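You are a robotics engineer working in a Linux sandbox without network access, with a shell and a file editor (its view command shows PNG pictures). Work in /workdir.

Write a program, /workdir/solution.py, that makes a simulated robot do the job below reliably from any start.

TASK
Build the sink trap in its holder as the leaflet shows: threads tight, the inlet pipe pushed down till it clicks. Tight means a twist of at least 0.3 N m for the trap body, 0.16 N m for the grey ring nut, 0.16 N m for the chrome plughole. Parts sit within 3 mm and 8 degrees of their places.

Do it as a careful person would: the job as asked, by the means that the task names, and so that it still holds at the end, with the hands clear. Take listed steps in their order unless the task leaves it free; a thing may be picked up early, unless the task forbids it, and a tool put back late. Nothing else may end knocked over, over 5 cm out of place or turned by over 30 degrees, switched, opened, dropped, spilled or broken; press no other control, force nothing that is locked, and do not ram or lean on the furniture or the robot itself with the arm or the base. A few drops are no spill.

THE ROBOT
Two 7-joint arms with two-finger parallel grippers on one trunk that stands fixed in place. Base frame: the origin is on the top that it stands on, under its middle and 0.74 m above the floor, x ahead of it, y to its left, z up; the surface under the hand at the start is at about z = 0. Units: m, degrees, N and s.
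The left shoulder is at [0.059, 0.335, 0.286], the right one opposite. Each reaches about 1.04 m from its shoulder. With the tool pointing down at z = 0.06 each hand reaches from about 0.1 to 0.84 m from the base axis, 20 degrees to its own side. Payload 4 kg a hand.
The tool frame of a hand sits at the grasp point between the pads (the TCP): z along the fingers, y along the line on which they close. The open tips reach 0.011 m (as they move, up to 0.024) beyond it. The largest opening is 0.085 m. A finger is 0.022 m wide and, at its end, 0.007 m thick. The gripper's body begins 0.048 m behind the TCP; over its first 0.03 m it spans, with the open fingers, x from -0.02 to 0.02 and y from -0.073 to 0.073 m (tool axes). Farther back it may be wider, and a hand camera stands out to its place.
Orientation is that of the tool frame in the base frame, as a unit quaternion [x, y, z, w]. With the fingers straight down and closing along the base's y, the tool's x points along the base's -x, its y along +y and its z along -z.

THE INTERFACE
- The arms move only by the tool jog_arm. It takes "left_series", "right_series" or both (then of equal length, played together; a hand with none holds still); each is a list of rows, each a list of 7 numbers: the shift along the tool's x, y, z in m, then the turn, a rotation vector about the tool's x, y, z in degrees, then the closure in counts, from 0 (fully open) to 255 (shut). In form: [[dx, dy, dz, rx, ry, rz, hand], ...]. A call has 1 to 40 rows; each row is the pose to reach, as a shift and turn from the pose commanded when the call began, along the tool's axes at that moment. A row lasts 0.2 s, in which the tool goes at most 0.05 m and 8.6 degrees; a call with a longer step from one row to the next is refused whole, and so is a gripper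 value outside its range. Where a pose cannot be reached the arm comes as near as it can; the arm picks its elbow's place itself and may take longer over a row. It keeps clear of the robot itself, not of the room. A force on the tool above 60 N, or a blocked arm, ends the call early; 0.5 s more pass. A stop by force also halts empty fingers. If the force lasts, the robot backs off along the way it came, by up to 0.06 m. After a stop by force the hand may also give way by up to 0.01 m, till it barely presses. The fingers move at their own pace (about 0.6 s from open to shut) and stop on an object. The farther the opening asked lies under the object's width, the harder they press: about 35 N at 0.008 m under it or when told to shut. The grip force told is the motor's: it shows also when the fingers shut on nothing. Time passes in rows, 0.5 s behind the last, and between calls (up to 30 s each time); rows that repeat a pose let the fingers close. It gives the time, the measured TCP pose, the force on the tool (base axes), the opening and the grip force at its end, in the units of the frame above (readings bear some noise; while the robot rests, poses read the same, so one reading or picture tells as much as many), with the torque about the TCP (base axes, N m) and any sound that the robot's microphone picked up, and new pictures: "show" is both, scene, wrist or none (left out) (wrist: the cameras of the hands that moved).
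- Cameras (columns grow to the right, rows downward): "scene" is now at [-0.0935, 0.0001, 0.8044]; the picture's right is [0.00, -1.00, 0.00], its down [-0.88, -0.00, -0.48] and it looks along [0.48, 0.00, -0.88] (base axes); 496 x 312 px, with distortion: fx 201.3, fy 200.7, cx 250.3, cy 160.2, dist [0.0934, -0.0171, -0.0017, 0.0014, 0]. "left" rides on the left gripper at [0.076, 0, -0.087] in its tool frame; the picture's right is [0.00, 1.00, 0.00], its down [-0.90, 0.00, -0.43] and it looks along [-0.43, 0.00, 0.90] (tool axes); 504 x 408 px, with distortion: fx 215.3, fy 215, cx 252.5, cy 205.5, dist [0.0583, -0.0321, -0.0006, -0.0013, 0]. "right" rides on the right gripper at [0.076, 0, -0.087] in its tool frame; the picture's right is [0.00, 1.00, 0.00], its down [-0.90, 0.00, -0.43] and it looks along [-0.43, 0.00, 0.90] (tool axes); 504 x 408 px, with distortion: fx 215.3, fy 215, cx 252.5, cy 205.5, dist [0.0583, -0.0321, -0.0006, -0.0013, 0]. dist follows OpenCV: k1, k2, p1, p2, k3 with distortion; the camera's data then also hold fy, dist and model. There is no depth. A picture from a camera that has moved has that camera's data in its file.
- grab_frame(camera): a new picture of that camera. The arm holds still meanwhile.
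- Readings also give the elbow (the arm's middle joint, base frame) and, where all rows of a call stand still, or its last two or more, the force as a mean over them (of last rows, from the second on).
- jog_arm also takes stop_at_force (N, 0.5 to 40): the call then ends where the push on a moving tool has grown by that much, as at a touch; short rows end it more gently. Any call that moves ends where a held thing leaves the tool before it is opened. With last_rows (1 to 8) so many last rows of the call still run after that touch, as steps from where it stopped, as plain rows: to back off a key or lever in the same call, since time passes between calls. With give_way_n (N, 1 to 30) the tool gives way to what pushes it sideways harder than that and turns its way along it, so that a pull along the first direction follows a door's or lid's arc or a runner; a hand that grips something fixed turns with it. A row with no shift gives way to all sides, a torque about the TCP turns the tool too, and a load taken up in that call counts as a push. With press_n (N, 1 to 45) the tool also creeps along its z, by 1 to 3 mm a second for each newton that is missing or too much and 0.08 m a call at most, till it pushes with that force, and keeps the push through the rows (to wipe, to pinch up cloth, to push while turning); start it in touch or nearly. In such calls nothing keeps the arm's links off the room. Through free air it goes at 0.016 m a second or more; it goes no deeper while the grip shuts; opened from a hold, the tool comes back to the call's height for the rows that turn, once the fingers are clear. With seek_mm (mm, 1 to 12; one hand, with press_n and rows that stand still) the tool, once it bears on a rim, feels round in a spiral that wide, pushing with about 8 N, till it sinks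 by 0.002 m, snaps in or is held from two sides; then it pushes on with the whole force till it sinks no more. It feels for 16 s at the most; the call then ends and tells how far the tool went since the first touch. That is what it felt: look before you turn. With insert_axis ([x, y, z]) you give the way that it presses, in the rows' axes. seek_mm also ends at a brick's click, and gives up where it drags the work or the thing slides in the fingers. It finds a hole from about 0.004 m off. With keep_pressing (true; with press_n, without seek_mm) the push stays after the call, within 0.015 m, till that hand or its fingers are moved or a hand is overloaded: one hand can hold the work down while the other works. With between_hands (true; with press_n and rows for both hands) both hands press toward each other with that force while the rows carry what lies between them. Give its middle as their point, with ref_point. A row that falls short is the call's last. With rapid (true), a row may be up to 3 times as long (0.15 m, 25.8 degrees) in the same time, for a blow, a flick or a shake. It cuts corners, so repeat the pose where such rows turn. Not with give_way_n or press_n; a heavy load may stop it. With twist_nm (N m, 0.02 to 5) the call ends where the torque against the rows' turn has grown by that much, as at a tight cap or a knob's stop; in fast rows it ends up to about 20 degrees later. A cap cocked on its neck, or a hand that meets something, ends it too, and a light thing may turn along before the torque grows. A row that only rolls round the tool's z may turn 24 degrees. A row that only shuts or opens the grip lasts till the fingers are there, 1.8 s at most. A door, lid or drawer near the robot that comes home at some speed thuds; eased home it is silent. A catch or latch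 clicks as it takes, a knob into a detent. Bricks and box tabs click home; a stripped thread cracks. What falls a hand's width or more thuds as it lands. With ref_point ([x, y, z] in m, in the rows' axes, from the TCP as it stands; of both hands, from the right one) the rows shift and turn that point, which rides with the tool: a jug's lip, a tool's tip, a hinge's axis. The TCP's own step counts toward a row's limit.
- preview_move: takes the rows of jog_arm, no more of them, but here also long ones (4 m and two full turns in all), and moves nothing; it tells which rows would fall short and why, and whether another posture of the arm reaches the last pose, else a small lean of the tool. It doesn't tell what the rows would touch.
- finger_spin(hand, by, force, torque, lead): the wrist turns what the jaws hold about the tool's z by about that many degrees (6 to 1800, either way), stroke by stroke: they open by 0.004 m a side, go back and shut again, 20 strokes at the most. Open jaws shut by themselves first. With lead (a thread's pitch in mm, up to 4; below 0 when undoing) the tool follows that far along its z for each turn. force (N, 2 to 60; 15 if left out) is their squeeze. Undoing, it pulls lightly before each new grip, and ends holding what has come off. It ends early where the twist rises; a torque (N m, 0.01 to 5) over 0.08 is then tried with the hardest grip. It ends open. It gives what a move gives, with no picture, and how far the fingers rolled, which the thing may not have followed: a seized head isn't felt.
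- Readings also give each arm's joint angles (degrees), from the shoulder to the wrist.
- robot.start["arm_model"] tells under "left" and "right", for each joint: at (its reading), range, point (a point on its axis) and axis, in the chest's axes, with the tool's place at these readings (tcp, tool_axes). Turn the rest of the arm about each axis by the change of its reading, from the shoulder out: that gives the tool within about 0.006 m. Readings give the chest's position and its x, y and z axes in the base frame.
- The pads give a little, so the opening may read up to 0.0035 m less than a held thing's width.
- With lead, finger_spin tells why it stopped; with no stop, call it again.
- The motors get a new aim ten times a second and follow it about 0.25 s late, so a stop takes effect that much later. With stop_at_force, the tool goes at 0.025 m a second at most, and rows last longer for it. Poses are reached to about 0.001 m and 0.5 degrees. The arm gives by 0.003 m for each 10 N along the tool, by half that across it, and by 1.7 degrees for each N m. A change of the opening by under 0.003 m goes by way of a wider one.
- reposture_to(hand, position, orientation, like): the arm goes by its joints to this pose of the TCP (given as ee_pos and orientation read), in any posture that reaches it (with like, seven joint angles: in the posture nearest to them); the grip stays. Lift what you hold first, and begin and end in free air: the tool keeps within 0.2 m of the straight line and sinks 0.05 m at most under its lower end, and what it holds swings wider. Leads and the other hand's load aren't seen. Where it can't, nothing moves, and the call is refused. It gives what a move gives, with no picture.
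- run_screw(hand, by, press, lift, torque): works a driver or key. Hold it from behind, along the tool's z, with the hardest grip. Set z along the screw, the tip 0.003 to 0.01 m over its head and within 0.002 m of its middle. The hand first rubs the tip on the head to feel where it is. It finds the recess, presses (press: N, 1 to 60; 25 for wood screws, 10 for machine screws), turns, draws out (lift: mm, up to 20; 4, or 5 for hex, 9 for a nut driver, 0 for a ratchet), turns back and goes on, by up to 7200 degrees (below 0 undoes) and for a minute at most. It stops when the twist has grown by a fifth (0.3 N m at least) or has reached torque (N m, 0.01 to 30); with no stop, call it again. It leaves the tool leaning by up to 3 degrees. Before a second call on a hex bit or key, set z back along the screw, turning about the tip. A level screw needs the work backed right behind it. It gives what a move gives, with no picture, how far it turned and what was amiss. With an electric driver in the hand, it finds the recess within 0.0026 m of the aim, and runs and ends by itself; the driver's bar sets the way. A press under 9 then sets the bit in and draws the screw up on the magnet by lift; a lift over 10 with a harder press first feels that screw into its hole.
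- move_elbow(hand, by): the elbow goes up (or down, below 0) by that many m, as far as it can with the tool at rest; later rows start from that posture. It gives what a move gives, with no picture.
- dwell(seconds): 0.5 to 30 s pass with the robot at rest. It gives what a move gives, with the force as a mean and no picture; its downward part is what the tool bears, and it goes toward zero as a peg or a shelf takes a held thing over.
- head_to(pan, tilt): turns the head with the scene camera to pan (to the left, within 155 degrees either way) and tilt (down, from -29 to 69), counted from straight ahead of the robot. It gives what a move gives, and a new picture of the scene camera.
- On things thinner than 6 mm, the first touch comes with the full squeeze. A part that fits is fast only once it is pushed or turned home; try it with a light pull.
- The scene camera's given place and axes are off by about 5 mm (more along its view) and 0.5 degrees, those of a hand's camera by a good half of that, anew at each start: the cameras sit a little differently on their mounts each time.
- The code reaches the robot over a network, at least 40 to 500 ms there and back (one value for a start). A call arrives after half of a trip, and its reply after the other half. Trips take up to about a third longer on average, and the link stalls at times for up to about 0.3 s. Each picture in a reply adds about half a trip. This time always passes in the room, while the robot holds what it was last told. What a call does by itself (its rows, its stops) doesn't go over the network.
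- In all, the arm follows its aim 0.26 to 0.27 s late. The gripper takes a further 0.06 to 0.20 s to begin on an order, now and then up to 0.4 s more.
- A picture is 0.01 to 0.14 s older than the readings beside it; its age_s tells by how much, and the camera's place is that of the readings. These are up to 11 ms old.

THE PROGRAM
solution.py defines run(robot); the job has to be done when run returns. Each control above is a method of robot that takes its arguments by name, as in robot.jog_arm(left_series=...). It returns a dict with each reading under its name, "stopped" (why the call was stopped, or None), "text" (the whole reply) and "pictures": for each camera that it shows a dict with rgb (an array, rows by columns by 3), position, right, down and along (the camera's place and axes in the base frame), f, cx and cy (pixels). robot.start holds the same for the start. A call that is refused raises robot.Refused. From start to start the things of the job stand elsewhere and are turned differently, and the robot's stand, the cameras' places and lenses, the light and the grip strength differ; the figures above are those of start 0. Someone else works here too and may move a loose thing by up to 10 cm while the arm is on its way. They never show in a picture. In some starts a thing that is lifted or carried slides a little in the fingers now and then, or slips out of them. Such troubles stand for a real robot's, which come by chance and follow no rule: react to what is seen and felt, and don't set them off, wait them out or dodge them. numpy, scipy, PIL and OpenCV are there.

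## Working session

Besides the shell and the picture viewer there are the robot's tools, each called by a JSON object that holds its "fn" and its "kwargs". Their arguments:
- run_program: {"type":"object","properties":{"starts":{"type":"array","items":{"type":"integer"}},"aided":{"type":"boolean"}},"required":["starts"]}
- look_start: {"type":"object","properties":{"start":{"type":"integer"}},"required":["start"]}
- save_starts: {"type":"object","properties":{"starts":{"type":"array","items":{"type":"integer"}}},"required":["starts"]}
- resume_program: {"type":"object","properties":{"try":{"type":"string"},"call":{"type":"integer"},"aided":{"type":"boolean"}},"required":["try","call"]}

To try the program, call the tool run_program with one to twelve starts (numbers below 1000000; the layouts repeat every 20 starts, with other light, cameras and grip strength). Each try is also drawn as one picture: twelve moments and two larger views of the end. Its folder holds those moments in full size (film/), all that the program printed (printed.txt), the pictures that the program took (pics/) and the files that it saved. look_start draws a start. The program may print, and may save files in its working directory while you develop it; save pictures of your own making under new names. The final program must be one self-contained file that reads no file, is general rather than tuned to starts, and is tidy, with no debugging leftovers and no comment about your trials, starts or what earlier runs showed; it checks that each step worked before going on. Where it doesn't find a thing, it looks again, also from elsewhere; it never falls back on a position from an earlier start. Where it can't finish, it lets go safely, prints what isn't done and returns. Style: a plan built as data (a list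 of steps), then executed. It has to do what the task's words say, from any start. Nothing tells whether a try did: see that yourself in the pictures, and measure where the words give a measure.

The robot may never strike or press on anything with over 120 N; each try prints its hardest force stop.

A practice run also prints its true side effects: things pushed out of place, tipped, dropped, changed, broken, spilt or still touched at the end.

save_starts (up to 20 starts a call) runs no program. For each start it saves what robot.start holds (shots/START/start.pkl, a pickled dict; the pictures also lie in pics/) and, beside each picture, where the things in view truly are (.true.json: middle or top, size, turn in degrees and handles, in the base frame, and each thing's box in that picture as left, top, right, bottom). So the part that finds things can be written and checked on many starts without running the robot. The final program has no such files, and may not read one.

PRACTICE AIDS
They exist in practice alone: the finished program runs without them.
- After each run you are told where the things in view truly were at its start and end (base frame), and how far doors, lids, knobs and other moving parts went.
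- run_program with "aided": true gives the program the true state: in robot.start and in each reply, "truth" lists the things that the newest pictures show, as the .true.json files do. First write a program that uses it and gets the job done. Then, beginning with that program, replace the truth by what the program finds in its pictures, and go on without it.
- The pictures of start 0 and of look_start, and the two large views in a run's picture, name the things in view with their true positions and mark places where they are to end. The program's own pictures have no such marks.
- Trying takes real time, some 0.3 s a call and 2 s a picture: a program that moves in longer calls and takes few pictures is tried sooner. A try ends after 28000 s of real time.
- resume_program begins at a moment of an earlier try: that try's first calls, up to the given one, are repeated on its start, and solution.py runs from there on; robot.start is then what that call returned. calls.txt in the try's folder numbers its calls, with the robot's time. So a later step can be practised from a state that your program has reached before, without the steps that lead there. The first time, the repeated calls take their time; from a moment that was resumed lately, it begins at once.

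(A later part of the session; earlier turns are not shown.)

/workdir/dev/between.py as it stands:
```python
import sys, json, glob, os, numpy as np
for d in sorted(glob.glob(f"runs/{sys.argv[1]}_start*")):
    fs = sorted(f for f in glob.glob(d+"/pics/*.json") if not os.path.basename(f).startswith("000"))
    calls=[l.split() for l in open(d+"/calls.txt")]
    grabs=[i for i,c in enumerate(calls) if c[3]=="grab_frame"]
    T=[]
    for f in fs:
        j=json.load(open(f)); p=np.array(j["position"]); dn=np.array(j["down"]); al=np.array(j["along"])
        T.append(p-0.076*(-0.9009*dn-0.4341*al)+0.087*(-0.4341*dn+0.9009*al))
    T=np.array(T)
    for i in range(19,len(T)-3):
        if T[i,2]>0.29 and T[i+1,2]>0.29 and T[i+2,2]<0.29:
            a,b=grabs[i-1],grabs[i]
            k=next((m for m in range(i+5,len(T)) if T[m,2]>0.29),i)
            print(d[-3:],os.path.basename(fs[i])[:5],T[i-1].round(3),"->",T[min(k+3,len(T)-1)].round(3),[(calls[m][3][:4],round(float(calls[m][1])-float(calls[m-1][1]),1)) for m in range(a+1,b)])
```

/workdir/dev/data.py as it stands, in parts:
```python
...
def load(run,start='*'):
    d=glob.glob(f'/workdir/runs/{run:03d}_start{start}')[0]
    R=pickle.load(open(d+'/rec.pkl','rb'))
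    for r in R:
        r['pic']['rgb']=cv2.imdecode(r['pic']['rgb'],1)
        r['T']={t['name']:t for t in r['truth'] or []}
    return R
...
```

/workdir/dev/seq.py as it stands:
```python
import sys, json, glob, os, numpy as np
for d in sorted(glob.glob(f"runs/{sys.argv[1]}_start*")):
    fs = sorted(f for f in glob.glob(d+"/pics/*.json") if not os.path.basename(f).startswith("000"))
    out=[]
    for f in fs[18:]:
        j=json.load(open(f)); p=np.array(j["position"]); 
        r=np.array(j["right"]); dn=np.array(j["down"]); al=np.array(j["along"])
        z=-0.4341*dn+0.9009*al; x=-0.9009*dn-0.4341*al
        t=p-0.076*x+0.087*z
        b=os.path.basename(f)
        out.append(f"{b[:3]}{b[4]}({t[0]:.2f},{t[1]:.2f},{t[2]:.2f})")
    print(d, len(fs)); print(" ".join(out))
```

{"fn": "run_program", "kwargs": {"starts": [112,113,114,115,116,117,118,119]}}

```text
start 112: the program ran to its end; ended at 820 s after 402 calls; force stops 0; side effects: none; picture: runs/051_start112/film.png
truly, at the start (base frame, m): trap bottom middle [0.229, 0.085, 0.026], turned 86.0 degrees; black sealing ring middle [0.264, -0.011, 0.012], turned -108.0 degrees; red seal middle [0.349, 0.018, 0.006], turned 160.0 degrees; blue stopper middle [0.408, -0.254, 0.014], turned -86.0 degrees; trap body middle [0.389, 0.151, 0.036], turned 2.0 degrees; grey ring nut middle [0.324, -0.254, 0.009], turned 12.0 degrees; inlet pipe middle [0.235, -0.121, 0.036], turned 102.0 degrees; chrome plughole middle [0.379, -0.409, 0.014], turned 123.0 degrees; trap leaflet middle [0.6, -0.165, 0.133], turned -88.0 degrees; red scrap tray middle [0.298, 0.26, 0.009], turned -90.0 degrees; cross handle middle [0.368, 0.44, 0.142], turned -90.0 degrees; brass tap head middle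 [0.368, 0.44, 0.111], turned -90.0 degrees; seal rest middle [0.264, -0.011, 0.005], turned -108.0 degrees; tap leaflet middle [0.632, 0.42, 0.133], turned -90.0 degrees
truly, at the end (base frame, m): trap bottom middle [0.368, -0.13, 0.032], turned 89.0 degrees; blue stopper middle [0.367, -0.13, 0.176], turned -36.0 degrees; trap body middle [0.368, -0.145, 0.085], turned -90.0 degrees; grey ring nut middle [0.368, -0.13, 0.123], turned 115.0 degrees; inlet pipe middle [0.368, -0.13, 0.123], turned 84.0 degrees; chrome plughole middle [0.368, -0.13, 0.157], turned -179.0 degrees; cross handle middle [0.368, 0.44, 0.142], turned -90.0 degrees; dark peg middle [0.258, -0.718, 0.065], turned -90.0 degrees; pale dowel middle [0.258, -0.668, 0.049], turned -90.0 degrees; pale dowel middle [0.208, -0.668, 0.049], turned -90.0 degrees; pale dowel middle [0.158, -0.668, 0.049], turned -90.0 degrees; pale dowel middle [0.208, -0.718, 0.049], turned -90.0 degrees; brass tap head middle [0.368, 0.44, 0.111], turned -90.0 degrees; pale dowel middle [0.158, -0.718, 0.049], turned -90.0 degrees; dowel block middle [0.208, -0.693, 0.013], turned -90.0 degrees; rack foot middle [0.31, -0.785, 0.02], turned -90.0 degrees
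done: find the holder and the parts
done: set the trap bottom into the holder
done: lay the black ring over its thread
done: make room for the outlet
done: screw on the trap body
done: lay in the red seal
done: screw on the grey ring nut
done: push in the inlet pipe till it clicks
done: screw in the chrome plughole
done: put in the blue stopper
done: see that the pipe's catch still holds

start 113: the program ran to its end; ended at 868 s after 418 calls; force stops 0; side effects: none; picture: runs/051_start113/film.png
truly, at the start (base frame, m): trap bottom middle [0.405, 0.128, 0.026], turned -173.0 degrees; black sealing ring middle [0.348, 0.008, 0.012], turned -98.0 degrees; red seal middle [0.423, 0.048, 0.006], turned -180.0 degrees; blue stopper middle [0.199, -0.127, 0.014], turned 176.0 degrees; trap body middle [0.156, 0.053, 0.036], turned 142.0 degrees; grey ring nut middle [0.283, -0.191, 0.009], turned 0.0 degrees; inlet pipe middle [0.358, -0.289, 0.036], turned -71.0 degrees; chrome plughole middle [0.443, -0.1, 0.014], turned 119.0 degrees; trap leaflet middle [0.608, -0.1, 0.133], turned -92.0 degrees; cross handle middle [0.368, 0.44, 0.142], turned -90.0 degrees; red scrap tray middle [0.298, 0.26, 0.009], turned -90.0 degrees; seal rest middle [0.348, 0.008, 0.005], turned -98.0 degrees; brass tap head middle [0.368, 0.44, 0.111], turned -90.0 degrees; tap leaflet middle [0.632, 0.42, 0.133], turned -90.0 degrees
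truly, at the end (base frame, m): trap bottom middle [0.368, -0.13, 0.032], turned -149.0 degrees; blue stopper middle [0.367, -0.129, 0.176], turned -164.0 degrees; trap body middle [0.368, -0.144, 0.085], turned -88.0 degrees; grey ring nut middle [0.368, -0.13, 0.123], turned 118.0 degrees; inlet pipe middle [0.368, -0.13, 0.123], turned -37.0 degrees; chrome plughole middle [0.368, -0.13, 0.157], turned 136.0 degrees; cross handle middle [0.368, 0.44, 0.142], turned -90.0 degrees; dark peg middle [0.258, -0.718, 0.065], turned -90.0 degrees; pale dowel middle [0.258, -0.668, 0.049], turned -90.0 degrees; pale dowel middle [0.208, -0.668, 0.049], turned -90.0 degrees; pale dowel middle [0.158, -0.668, 0.049], turned -90.0 degrees; pale dowel middle [0.208, -0.718, 0.049], turned -90.0 degrees; brass tap head middle [0.368, 0.44, 0.111], turned -90.0 degrees; pale dowel middle [0.158, -0.718, 0.049], turned -90.0 degrees; dowel block middle [0.208, -0.693, 0.013], turned -90.0 degrees; rack foot middle [0.31, -0.785, 0.02], turned -90.0 degrees
done: find the holder and the parts
done: set the trap bottom into the holder
done: lay the black ring over its thread
done: make room for the outlet
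done: screw on the trap body
done: lay in the red seal
done: screw on the grey ring nut
done: push in the inlet pipe till it clicks
done: screw in the chrome plughole
done: put in the blue stopper
done: see that the pipe's catch still holds

start 114: the program ran to its end; ended at 976 s after 452 calls; force stops 0; side effects: none; picture: runs/051_start114/film.png
truly, at the start (base frame, m): trap bottom middle [0.357, 0.143, 0.026], turned -109.0 degrees; black sealing ring middle [0.278, 0.034, 0.012], turned -75.0 degrees; red seal middle [0.386, 0.067, 0.006], turned -84.0 degrees; blue stopper middle [0.236, -0.38, 0.014], turned 11.0 degrees; trap body middle [0.418, -0.021, 0.036], turned 4.0 degrees; grey ring nut middle [0.344, -0.199, 0.009], turned -107.0 degrees; inlet pipe middle [0.187, -0.128, 0.036], turned 152.0 degrees; chrome plughole middle [0.187, -0.215, 0.014], turned 155.0 degrees; trap leaflet middle [0.582, -0.08, 0.133], turned -90.0 degrees; cross handle middle [0.318, 0.49, 0.142], turned -90.0 degrees; red scrap tray middle [0.248, 0.31, 0.009], turned -90.0 degrees; brass tap head middle [0.318, 0.49, 0.111], turned -90.0 degrees; seal rest middle [0.278, 0.034, 0.005], turned -75.0 degrees; tap leaflet middle [0.582, 0.47, 0.133], turned -90.0 degrees
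truly, at the end (base frame, m): trap bottom middle [0.318, -0.08, 0.032], turned -89.0 degrees; blue stopper middle [0.318, -0.08, 0.176], turned 58.0 degrees; trap body middle [0.319, -0.094, 0.085], turned -87.0 degrees; grey ring nut middle [0.318, -0.08, 0.123], turned -98.0 degrees; inlet pipe middle [0.318, -0.08, 0.123], turned 165.0 degrees; chrome plughole middle [0.318, -0.08, 0.157], turned 155.0 degrees; cross handle middle [0.318, 0.49, 0.142], turned -90.0 degrees; brass tap head middle [0.318, 0.49, 0.111], turned -90.0 degrees; dark peg middle [0.208, -0.668, 0.065], turned -90.0 degrees; pale dowel middle [0.208, -0.618, 0.049], turned -90.0 degrees; pale dowel middle [0.158, -0.618, 0.049], turned -90.0 degrees; pale dowel middle [0.158, -0.668, 0.049], turned -90.0 degrees; pale dowel middle [0.108, -0.618, 0.049], turned -90.0 degrees; pale dowel middle [0.108, -0.668, 0.049], turned -90.0 degrees; dowel block middle [0.158, -0.643, 0.013], turned -90.0 degrees; rack foot middle [0.26, -0.735, 0.02], turned -90.0 degrees
done: find the holder and the parts
done: set the trap bottom into the holder
done: lay the black ring over its thread
done: make room for the outlet
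done: screw on the trap body
done: lay in the red seal
done: screw on the grey ring nut
done: push in the inlet pipe till it clicks
done: screw in the chrome plughole
done: put in the blue stopper
done: see that the pipe's catch still holds

start 115: the program ran to its end; ended at 926 s after 441 calls; force stops 0; side effects: none; picture: runs/051_start115/film.png
truly, at the start (base frame, m): trap bottom middle [0.418, 0.181, 0.026], turned -158.0 degrees; black sealing ring middle [0.293, 0.131, 0.012], turned -85.0 degrees; red seal middle [0.214, 0.028, 0.006], turned 18.0 degrees; blue stopper middle [0.276, -0.103, 0.014], turned -69.0 degrees; trap body middle [0.382, 0.29, 0.036], turned 174.0 degrees; grey ring nut middle [0.164, 0.151, 0.009], turned 104.0 degrees; inlet pipe middle [0.444, -0.085, 0.036], turned -97.0 degrees; chrome plughole middle [0.064, -0.094, 0.014], turned 28.0 degrees; trap leaflet middle [0.628, 0.02, 0.133], turned -91.0 degrees; cross handle middle [0.368, 0.59, 0.142], turned -90.0 degrees; red scrap tray middle [0.298, 0.41, 0.009], turned -90.0 degrees; brass tap head middle [0.368, 0.59, 0.111], turned -90.0 degrees; seal rest middle [0.293, 0.131, 0.005], turned -85.0 degrees; tap leaflet middle [0.631, 0.57, 0.133], turned -90.0 degrees
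truly, at the end (base frame, m): trap bottom middle [0.368, 0.02, 0.032], turned -149.0 degrees; blue stopper middle [0.368, 0.02, 0.176], turned -49.0 degrees; trap body middle [0.369, 0.006, 0.085], turned -87.0 degrees; grey ring nut middle [0.368, 0.02, 0.123], turned 93.0 degrees; inlet pipe middle [0.368, 0.02, 0.123], turned -63.0 degrees; chrome plughole middle [0.368, 0.02, 0.157], turned 89.0 degrees; cross handle middle [0.368, 0.59, 0.142], turned -90.0 degrees; brass tap head middle [0.368, 0.59, 0.111], turned -90.0 degrees; dark peg middle [0.258, -0.568, 0.065], turned -90.0 degrees; pale dowel middle [0.208, -0.568, 0.049], turned -90.0 degrees; pale dowel middle [0.258, -0.518, 0.049], turned -90.0 degrees; pale dowel middle [0.158, -0.568, 0.049], turned -90.0 degrees; pale dowel middle [0.208, -0.518, 0.049], turned -90.0 degrees; pale dowel middle [0.158, -0.518, 0.049], turned -90.0 degrees; rack foot middle [0.31, -0.635, 0.02], turned -90.0 degrees; dowel block middle [0.208, -0.543, 0.013], turned -90.0 degrees
done: find the holder and the parts
done: set the trap bottom into the holder
done: lay the black ring over its thread
done: make room for the outlet
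done: screw on the trap body
done: lay in the red seal
done: screw on the grey ring nut
done: push in the inlet pipe till it clicks
done: screw in the chrome plughole
done: put in the blue stopper
done: see that the pipe's catch still holds

start 116: the program ran to its end; ended at 1084 s after 480 calls; force stops 0; side effects: none; picture: runs/051_start116/film.png
truly, at the start (base frame, m): trap bottom middle [0.247, -0.054, 0.026], turned 103.0 degrees; black sealing ring middle [0.281, 0.106, 0.012], turned -95.0 degrees; red seal middle [0.216, 0.248, 0.006], turned -75.0 degrees; blue stopper middle [0.371, -0.159, 0.014], turned -8.0 degrees; trap body middle [0.392, 0.218, 0.036], turned 65.0 degrees; grey ring nut middle [0.451, -0.059, 0.009], turned 140.0 degrees; inlet pipe middle [0.199, -0.252, 0.036], turned -65.0 degrees; chrome plughole middle [0.294, -0.371, 0.014], turned -60.0 degrees; trap leaflet middle [0.622, -0.029, 0.133], turned -93.0 degrees; seal rest middle [0.281, 0.106, 0.005], turned -95.0 degrees; red scrap tray middle [0.298, 0.36, 0.009], turned -90.0 degrees; cross handle middle [0.368, 0.54, 0.142], turned -90.0 degrees; brass tap head middle [0.368, 0.54, 0.111], turned -90.0 degrees
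truly, at the end (base frame, m): trap bottom middle [0.368, -0.03, 0.032], turned 91.0 degrees; blue stopper middle [0.368, -0.029, 0.176], turned 1.0 degrees; trap body middle [0.369, -0.044, 0.085], turned -87.0 degrees; grey ring nut middle [0.368, -0.03, 0.123], turned -172.0 degrees; inlet pipe middle [0.368, -0.03, 0.123], turned -32.0 degrees; chrome plughole middle [0.368, -0.03, 0.157], turned -13.0 degrees; cross handle middle [0.368, 0.54, 0.142], turned -90.0 degrees; brass tap head middle [0.368, 0.54, 0.111], turned -90.0 degrees; dark peg middle [0.258, -0.618, 0.065], turned -90.0 degrees; pale dowel middle [0.208, -0.618, 0.049], turned -90.0 degrees; pale dowel middle [0.258, -0.568, 0.049], turned -90.0 degrees; pale dowel middle [0.208, -0.568, 0.049], turned -90.0 degrees; pale dowel middle [0.158, -0.618, 0.049], turned -90.0 degrees; pale dowel middle [0.158, -0.568, 0.049], turned -90.0 degrees; dowel block middle [0.208, -0.593, 0.013], turned -90.0 degrees; rack foot middle [0.31, -0.685, 0.02], turned -90.0 degrees
done: find the holder and the parts
done: set the trap bottom into the holder
done: lay the black ring over its thread
done: make room for the outlet
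done: screw on the trap body
done: lay in the red seal
done: screw on the grey ring nut
done: push in the inlet pipe till it clicks
done: screw in the chrome plughole
done: put in the blue stopper
done: see that the pipe's catch still holds

start 117: the program ran to its end; ended at 802 s after 390 calls; force stops 0; side effects: none; picture: runs/051_start117/film.png
truly, at the start (base frame, m): trap bottom middle [0.194, -0.201, 0.026], turned -52.0 degrees; black sealing ring middle [0.277, 0.137, 0.012], turned -80.0 degrees; red seal middle [0.323, 0.216, 0.006], turned -11.0 degrees; blue stopper middle [0.364, -0.293, 0.014], turned 3.0 degrees; trap body middle [0.406, 0.097, 0.036], turned -37.0 degrees; grey ring nut middle [0.443, -0.146, 0.009], turned 44.0 degrees; inlet pipe middle [0.246, -0.034, 0.036], turned 175.0 degrees; chrome plughole middle [0.463, -0.264, 0.014], turned 125.0 degrees; trap leaflet middle [0.631, -0.035, 0.133], turned -89.0 degrees; seal rest middle [0.277, 0.137, 0.005], turned -80.0 degrees; red scrap tray middle [0.298, 0.36, 0.009], turned -90.0 degrees; cross handle middle [0.368, 0.54, 0.142], turned -90.0 degrees; brass tap head middle [0.368, 0.54, 0.111], turned -90.0 degrees
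truly, at the end (base frame, m): trap bottom middle [0.368, -0.03, 0.032], turned -28.0 degrees; blue stopper middle [0.368, -0.029, 0.176], turned 28.0 degrees; trap body middle [0.369, -0.044, 0.085], turned -85.0 degrees; grey ring nut middle [0.368, -0.03, 0.123], turned 100.0 degrees; inlet pipe middle [0.368, -0.03, 0.123], turned 169.0 degrees; chrome plughole middle [0.368, -0.03, 0.157], turned 176.0 degrees; cross handle middle [0.368, 0.54, 0.142], turned -90.0 degrees; brass tap head middle [0.368, 0.54, 0.111], turned -90.0 degrees; dark peg middle [0.258, -0.618, 0.065], turned -90.0 degrees; pale dowel middle [0.208, -0.618, 0.049], turned -90.0 degrees; pale dowel middle [0.258, -0.568, 0.049], turned -90.0 degrees; pale dowel middle [0.208, -0.568, 0.049], turned -90.0 degrees; pale dowel middle [0.158, -0.618, 0.049], turned -90.0 degrees; pale dowel middle [0.158, -0.568, 0.049], turned -90.0 degrees; dowel block middle [0.208, -0.593, 0.013], turned -90.0 degrees; rack foot middle [0.31, -0.685, 0.02], turned -90.0 degrees
done: find the holder and the parts
done: set the trap bottom into the holder
done: lay the black ring over its thread
done: make room for the outlet
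done: screw on the trap body
done: lay in the red seal
done: screw on the grey ring nut
done: push in the inlet pipe till it clicks
done: screw in the chrome plughole
done: put in the blue stopper
done: see that the pipe's catch still holds

start 118: the program ran to its end; ended at 1007 s after 425 calls; force stops 0; side effects: none; picture: runs/051_start118/film.png
truly, at the start (base frame, m): trap bottom middle [0.425, -0.234, 0.026], turned -14.0 degrees; black sealing ring middle [0.173, -0.018, 0.012], turned -124.0 degrees; red seal middle [0.274, 0.055, 0.006], turned 75.0 degrees; blue stopper middle [0.302, -0.168, 0.014], turned 80.0 degrees; trap body middle [0.331, 0.158, 0.036], turned -152.0 degrees; grey ring nut middle [0.198, -0.279, 0.009], turned 55.0 degrees; inlet pipe middle [0.332, -0.262, 0.036], turned -108.0 degrees; chrome plughole middle [0.449, -0.008, 0.014], turned -78.0 degrees; trap leaflet middle [0.625, -0.059, 0.133], turned -91.0 degrees; red scrap tray middle [0.298, 0.31, 0.009], turned -90.0 degrees; cross handle middle [0.368, 0.49, 0.142], turned -90.0 degrees; brass tap head middle [0.368, 0.49, 0.111], turned -90.0 degrees; seal rest middle [0.173, -0.018, 0.005], turned -124.0 degrees; tap leaflet middle [0.632, 0.47, 0.133], turned -90.0 degrees
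truly, at the end (base frame, m): trap bottom middle [0.368, -0.079, 0.032], turned 31.0 degrees; blue stopper middle [0.368, -0.079, 0.176], turned 160.0 degrees; trap body middle [0.368, -0.094, 0.085], turned -89.0 degrees; grey ring nut middle [0.368, -0.079, 0.123], turned 93.0 degrees; inlet pipe middle [0.368, -0.079, 0.123], turned -75.0 degrees; chrome plughole middle [0.368, -0.079, 0.157], turned -58.0 degrees; cross handle middle [0.368, 0.49, 0.142], turned -90.0 degrees; dark peg middle [0.258, -0.668, 0.065], turned -90.0 degrees; pale dowel middle [0.258, -0.618, 0.049], turned -90.0 degrees; brass tap head middle [0.368, 0.49, 0.111], turned -90.0 degrees; pale dowel middle [0.208, -0.618, 0.049], turned -90.0 degrees; pale dowel middle [0.208, -0.668, 0.049], turned -90.0 degrees; pale dowel middle [0.158, -0.618, 0.049], turned -90.0 degrees; pale dowel middle [0.158, -0.668, 0.049], turned -90.0 degrees; dowel block middle [0.208, -0.643, 0.013], turned -90.0 degrees; rack foot middle [0.31, -0.735, 0.02], turned -90.0 degrees
done: find the holder and the parts
done: set the trap bottom into the holder
done: lay the black ring over its thread
done: make room for the outlet
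done: screw on the trap body
done: lay in the red seal
done: screw on the grey ring nut
done: push in the inlet pipe till it clicks
done: screw in the chrome plughole
done: put in the blue stopper
done: see that the pipe's catch still holds

start 119: the program ran to its end; ended at 919 s after 416 calls; force stops 0; side effects: none; picture: runs/051_start119/film.png
truly, at the start (base frame, m): trap bottom middle [0.411, -0.163, 0.026], turned 13.0 degrees; black sealing ring middle [0.237, 0.072, 0.012], turned -80.0 degrees; red seal middle [0.142, 0.168, 0.006], turned -87.0 degrees; blue stopper middle [0.213, -0.045, 0.014], turned 82.0 degrees; trap body middle [0.362, 0.111, 0.036], turned 43.0 degrees; grey ring nut middle [0.115, 0.008, 0.009], turned 63.0 degrees; inlet pipe middle [0.265, -0.286, 0.036], turned 28.0 degrees; chrome plughole middle [0.195, -0.135, 0.014], turned -52.0 degrees; trap leaflet middle [0.576, -0.029, 0.133], turned -90.0 degrees; seal rest middle [0.237, 0.072, 0.005], turned -80.0 degrees; cross handle middle [0.318, 0.49, 0.142], turned -90.0 degrees; red scrap tray middle [0.248, 0.31, 0.009], turned -90.0 degrees; brass tap head middle [0.318, 0.49, 0.111], turned -90.0 degrees; tap leaflet middle [0.582, 0.47, 0.133], turned -90.0 degrees
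truly, at the end (base frame, m): trap bottom middle [0.318, -0.08, 0.032], turned 31.0 degrees; blue stopper middle [0.318, -0.08, 0.176], turned 112.0 degrees; trap body middle [0.318, -0.094, 0.085], turned -89.0 degrees; grey ring nut middle [0.318, -0.08, 0.123], turned 59.0 degrees; inlet pipe middle [0.318, -0.08, 0.123], turned 71.0 degrees; chrome plughole middle [0.318, -0.08, 0.157], turned -42.0 degrees; cross handle middle [0.318, 0.49, 0.142], turned -90.0 degrees; brass tap head middle [0.318, 0.49, 0.111], turned -90.0 degrees; dark peg middle [0.208, -0.668, 0.065], turned -90.0 degrees; pale dowel middle [0.208, -0.618, 0.049], turned -90.0 degrees; pale dowel middle [0.158, -0.618, 0.049], turned -90.0 degrees; pale dowel middle [0.158, -0.668, 0.049], turned -90.0 degrees; pale dowel middle [0.108, -0.618, 0.049], turned -90.0 degrees; pale dowel middle [0.108, -0.668, 0.049], turned -90.0 degrees; dowel block middle [0.158, -0.643, 0.013], turned -90.0 degrees; rack foot middle [0.26, -0.735, 0.02], turned -90.0 degrees
done: find the holder and the parts
done: set the trap bottom into the holder
done: lay the black ring over its thread
done: make room for the outlet
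done: screw on the trap body
done: lay in the red seal
done: screw on the grey ring nut
done: push in the inlet pipe till it clicks
done: screw in the chrome plughole
done: put in the blue stopper
done: see that the pipe's catch still holds
```

```bash
cd /workdir && python dev/between.py 051 && python dev/events.py 051 >/dev/null && cat > dev/hidden.py <<'EOF'
import json, glob, os, numpy as np, cv2
tiles=[]
for d in sorted(glob.glob("runs/05[01]_start*")):
    fs = sorted(f for f in glob.glob(d+"/pics/*.json") if not os.path.basename(f).startswith("000"))[18:]
    J=[json.load(open(f)) for f in fs]
    T=np.array([np.array(j["position"])-0.076*(-0.9009*np.array(j["down"])-0.4341*np.array(j["along"]))+0.087*(-0.4341*np.array(j["down"])+0.9009*np.array(j["along"])) for j in J])
    axis=T[-1,:2]; on=np.linalg.norm(T[:,:2]-axis,axis=1)<0.008
    ends=[i for i in range(1,len(T)) if on[i] and on[i-1] and (i+1==len(T) or not on[i+1])]
    ring=[i for i in ends if abs(T[i,2]-0.11)<0.004][-1]
    seal=[i for i in ends if abs(T[i,2]-0.1727)<0.0035][-1]
    row=[]
    for i,z,half in ((ring,0.046,0.045),(seal,0.122,0.036),(len(T)-1,0.17,0.05)):
        j=J[i]; p=np.r_[axis,z]-j["position"]; dep=p@j["along"]
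        u=j["cx"]+j["f"]*(p@j["right"])/dep; v=j["cy"]+j["f"]*(p@j["down"])/dep; h=int(half*j["f"]/dep)
        im=cv2.getRectSubPix(cv2.imread(fs[i][:-5]+".png"),(2*h,2*h),(float(u),float(v)))
        row.append(cv2.resize(im,(130,130),interpolation=cv2.INTER_CUBIC))
    t=np.hstack(row); cv2.putText(t,d[-3:],(2,13),0,0.45,(0,255,255),1); tiles.append(cv2.copyMakeBorder(t,2,2,3,3,0))
cv2.imwrite("dev/hidden.png",np.vstack([np.hstack(tiles[i:i+4]) for i in range(0,20,4)]))
EOF
python dev/hidden.py; cmp solution.py runs/051_start119/solution.py && echo same
```

```text
112 197_l [0.349 0.017 0.052] -> [ 0.408 -0.035  0.029] [('jog_', 2.6), ('jog_', 3.5)]
113 200_r [0.42  0.05  0.055] -> [ 0.437 -0.026  0.028] [('jog_', 2.3), ('jog_', 1.1), ('jog_', 2.8)]
114 343_l [ 0.186 -0.212  0.036] -> [ 0.181 -0.052  0.037] [('jog_', 9.8), ('jog_', 3.8), ('jog_', 1.3), ('jog_', 2.5), ('jog_', 2.0)]
114 465_r [ 0.245 -0.382  0.042] -> [ 0.356 -0.402  0.042] [('jog_', 9.8), ('jog_', 3.7), ('jog_', 1.5), ('jog_', 2.5), ('jog_', 2.8)]
115 094_l [0.368 0.02  0.108] -> [0.404 0.11  0.047] [('jog_', 3.8), ('jog_', 2.7)]
116 214_r [0.214 0.246 0.026] -> [0.329 0.201 0.028] [('jog_', 9.8), ('jog_', 4.1), ('jog_', 1.3), ('jog_', 2.6), ('jog_', 2.9)]
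116 342_l [ 0.198 -0.248  0.08 ] -> [ 0.231 -0.102  0.078] [('jog_', 10.1), ('jog_', 3.8), ('jog_', 2.0), ('jog_', 2.3), ('jog_', 3.0)]
116 410_r [ 0.301 -0.369  0.037] -> [ 0.356 -0.349  0.037] [('jog_', 10.5), ('jog_', 3.7), ('jog_', 1.3), ('jog_', 2.6), ('jog_', 2.9)]
118 245_l [ 0.199 -0.276  0.022] -> [ 0.23  -0.101  0.023] [('jog_', 11.4), ('jog_', 4.0), ('jog_', 1.4), ('jog_', 2.7), ('jog_', 2.5)]
119 314_r [ 0.272 -0.284  0.078] -> [ 0.357 -0.275  0.078] [('jog_', 9.6), ('jog_', 3.8), ('jog_', 1.3), ('jog_', 2.3), ('jog_', 2.9)]
same
```

View /workdir/dev/hidden.png

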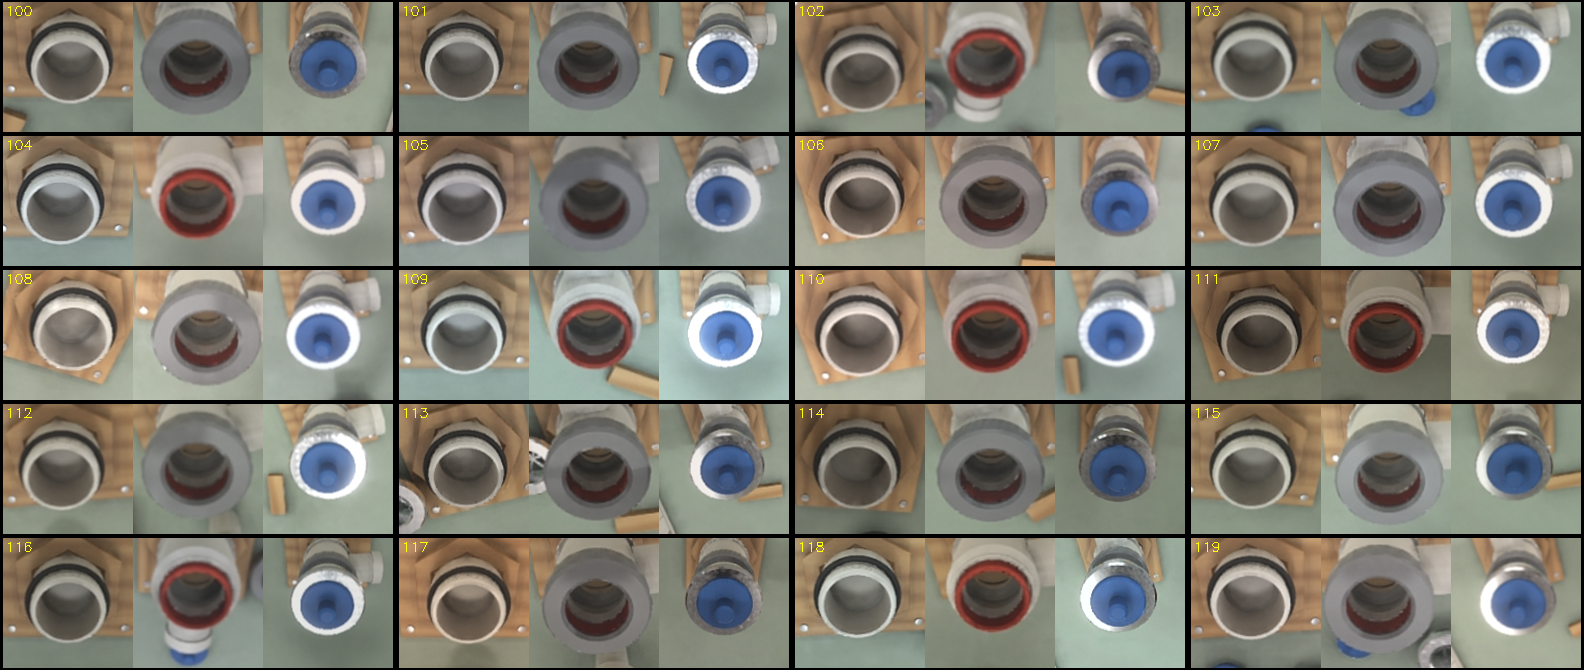

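View /workdir/dev/events_051.png

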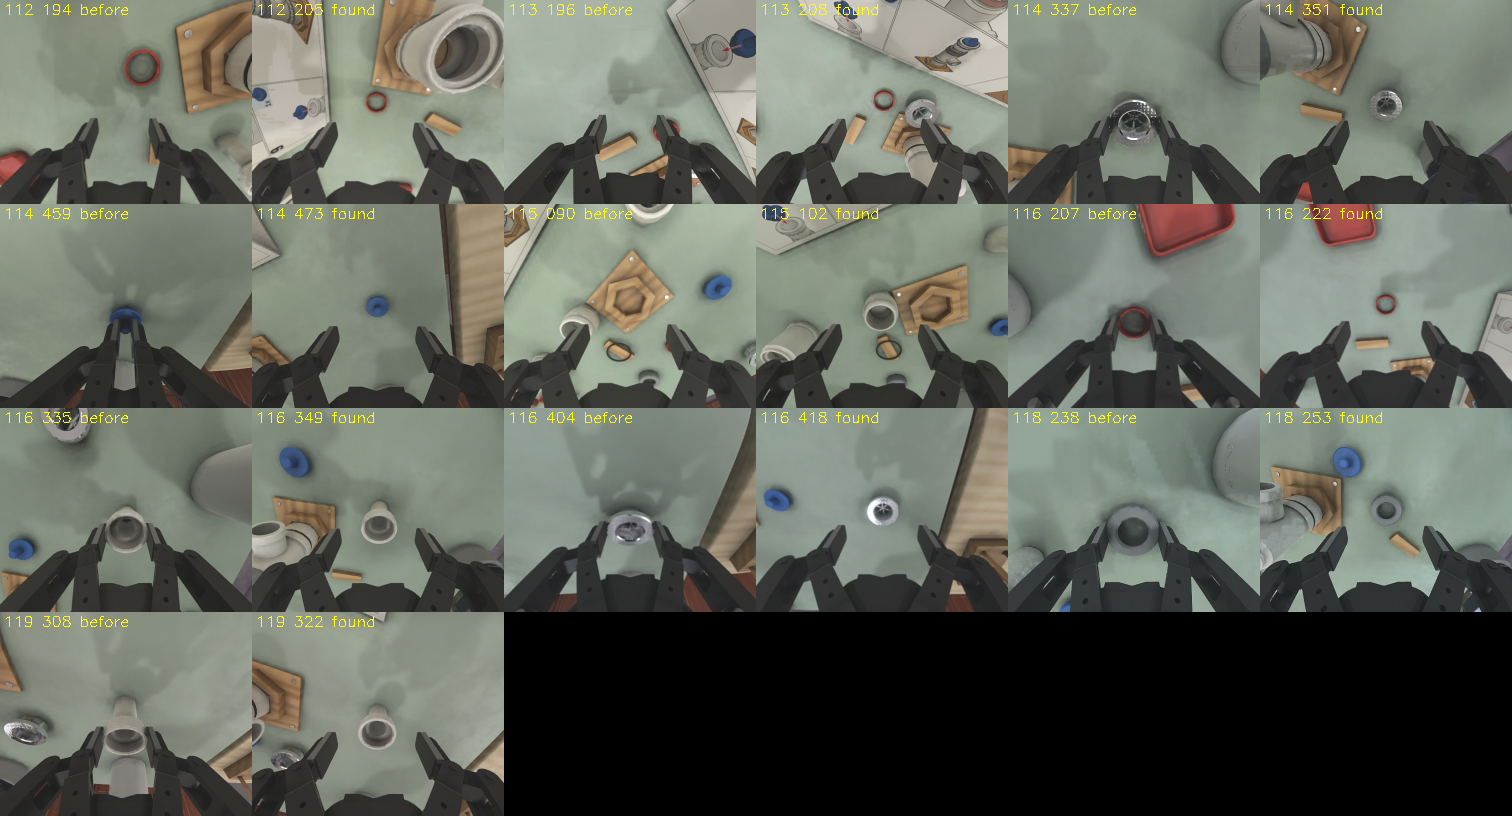

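```bash
cd /workdir && sed -n 54,82p runs/051_start115/calls.txt | tr '\n' ';'; echo; python dev/seq.py 051 | grep -A1 start115 | cut -c1-420; grep -c "stopped because\|not parked" runs/05[01]_start*/printed.txt | tr '\n' ' '; echo; grep -n "open(\|import os\|pickle\|truth" solution.py; grep -n "print(" solution.py
```

```text
54 123.6 s grab_frame;55 125.0 s jog_arm;56 126.1 s jog_arm;57 128.8 s jog_arm;58 128.9 s grab_frame;59 130.4 s jog_arm;60 132.1 s jog_arm;61 132.2 s grab_frame;62 135.5 s jog_arm;63 136.8 s jog_arm;64 137.8 s jog_arm;65 139.9 s jog_arm;66 140.1 s grab_frame;67 143.5 s jog_arm;68 143.6 s grab_frame;69 147.7 s jog_arm;70 147.8 s grab_frame;71 151.2 s jog_arm;72 151.4 s grab_frame;73 155.2 s jog_arm;74 157.9 s jog_arm;75 158.0 s grab_frame;76 162.8 s jog_arm;77 163.0 s grab_frame;78 171.8 s jog_arm;79 176.2 s jog_arm;80 176.4 s grab_frame;81 180.2 s jog_arm;82 180.3 s grab_frame;
runs/051_start115 101
066l(0.42,0.18,0.30) 068l(0.42,0.18,0.09) 073l(0.42,0.18,0.04) 077l(0.42,0.18,0.05) 083l(0.37,0.02,0.11) 085l(0.37,0.02,0.11) 088l(0.37,0.02,0.11) 090l(0.37,0.02,0.11) 094l(0.39,0.07,0.30) 096l(0.39,0.08,0.30) 100l(0.41,0.12,0.10) 102l(0.41,0.11,0.10) 105l(0.40,0.10,0.10) 110l(0.41,0.11,0.30) 112l(0.40,0.11,0.09) 115l(0.40,0.11,0.05) 119l(0.40,0.11,0.05) 121l(0.37,0.02,0.08) 128l(0.37,0.02,0.11) 130l(0.37,0.02,0.11) 
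runs/050_start100/printed.txt:0 runs/050_start101/printed.txt:0 runs/050_start102/printed.txt:0 runs/050_start103/printed.txt:0 runs/050_start104/printed.txt:0 runs/050_start105/printed.txt:0 runs/050_start106/printed.txt:0 runs/050_start107/printed.txt:0 runs/050_start108/printed.txt:0 runs/050_start109/printed.txt:0 runs/050_start110/printed.txt:0 runs/050_start111/printed.txt:0 runs/051_start112/printed.txt:0 runs/051_start113/printed.txt:0 runs/051_start114/printed.txt:0 runs/051_start115/printed.txt:0 runs/051_start116/printed.txt:0 runs/051_start117/printed.txt:0 runs/051_start118/printed.txt:0 runs/051_start119/printed.txt:0 
1590:            print(f"stopped because {trouble}; not done: " + "; ".join(step[0] for step in PLAN[index:]))
1592:        print(f"done: {task}")
1596:        print(f"the hands are not parked because {trouble}")
```

View /workdir/runs/051_start119/film.png

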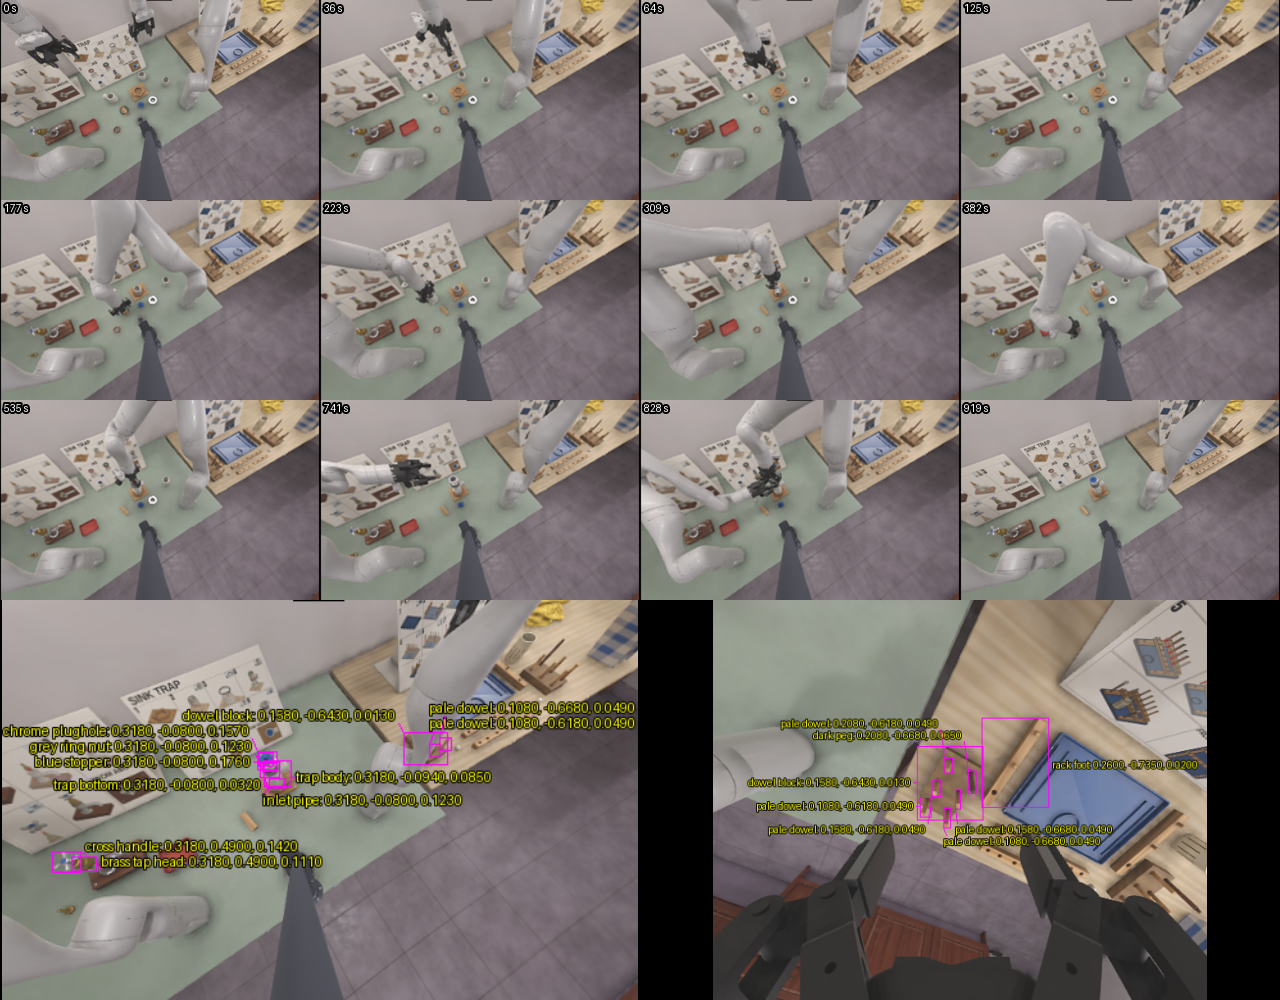

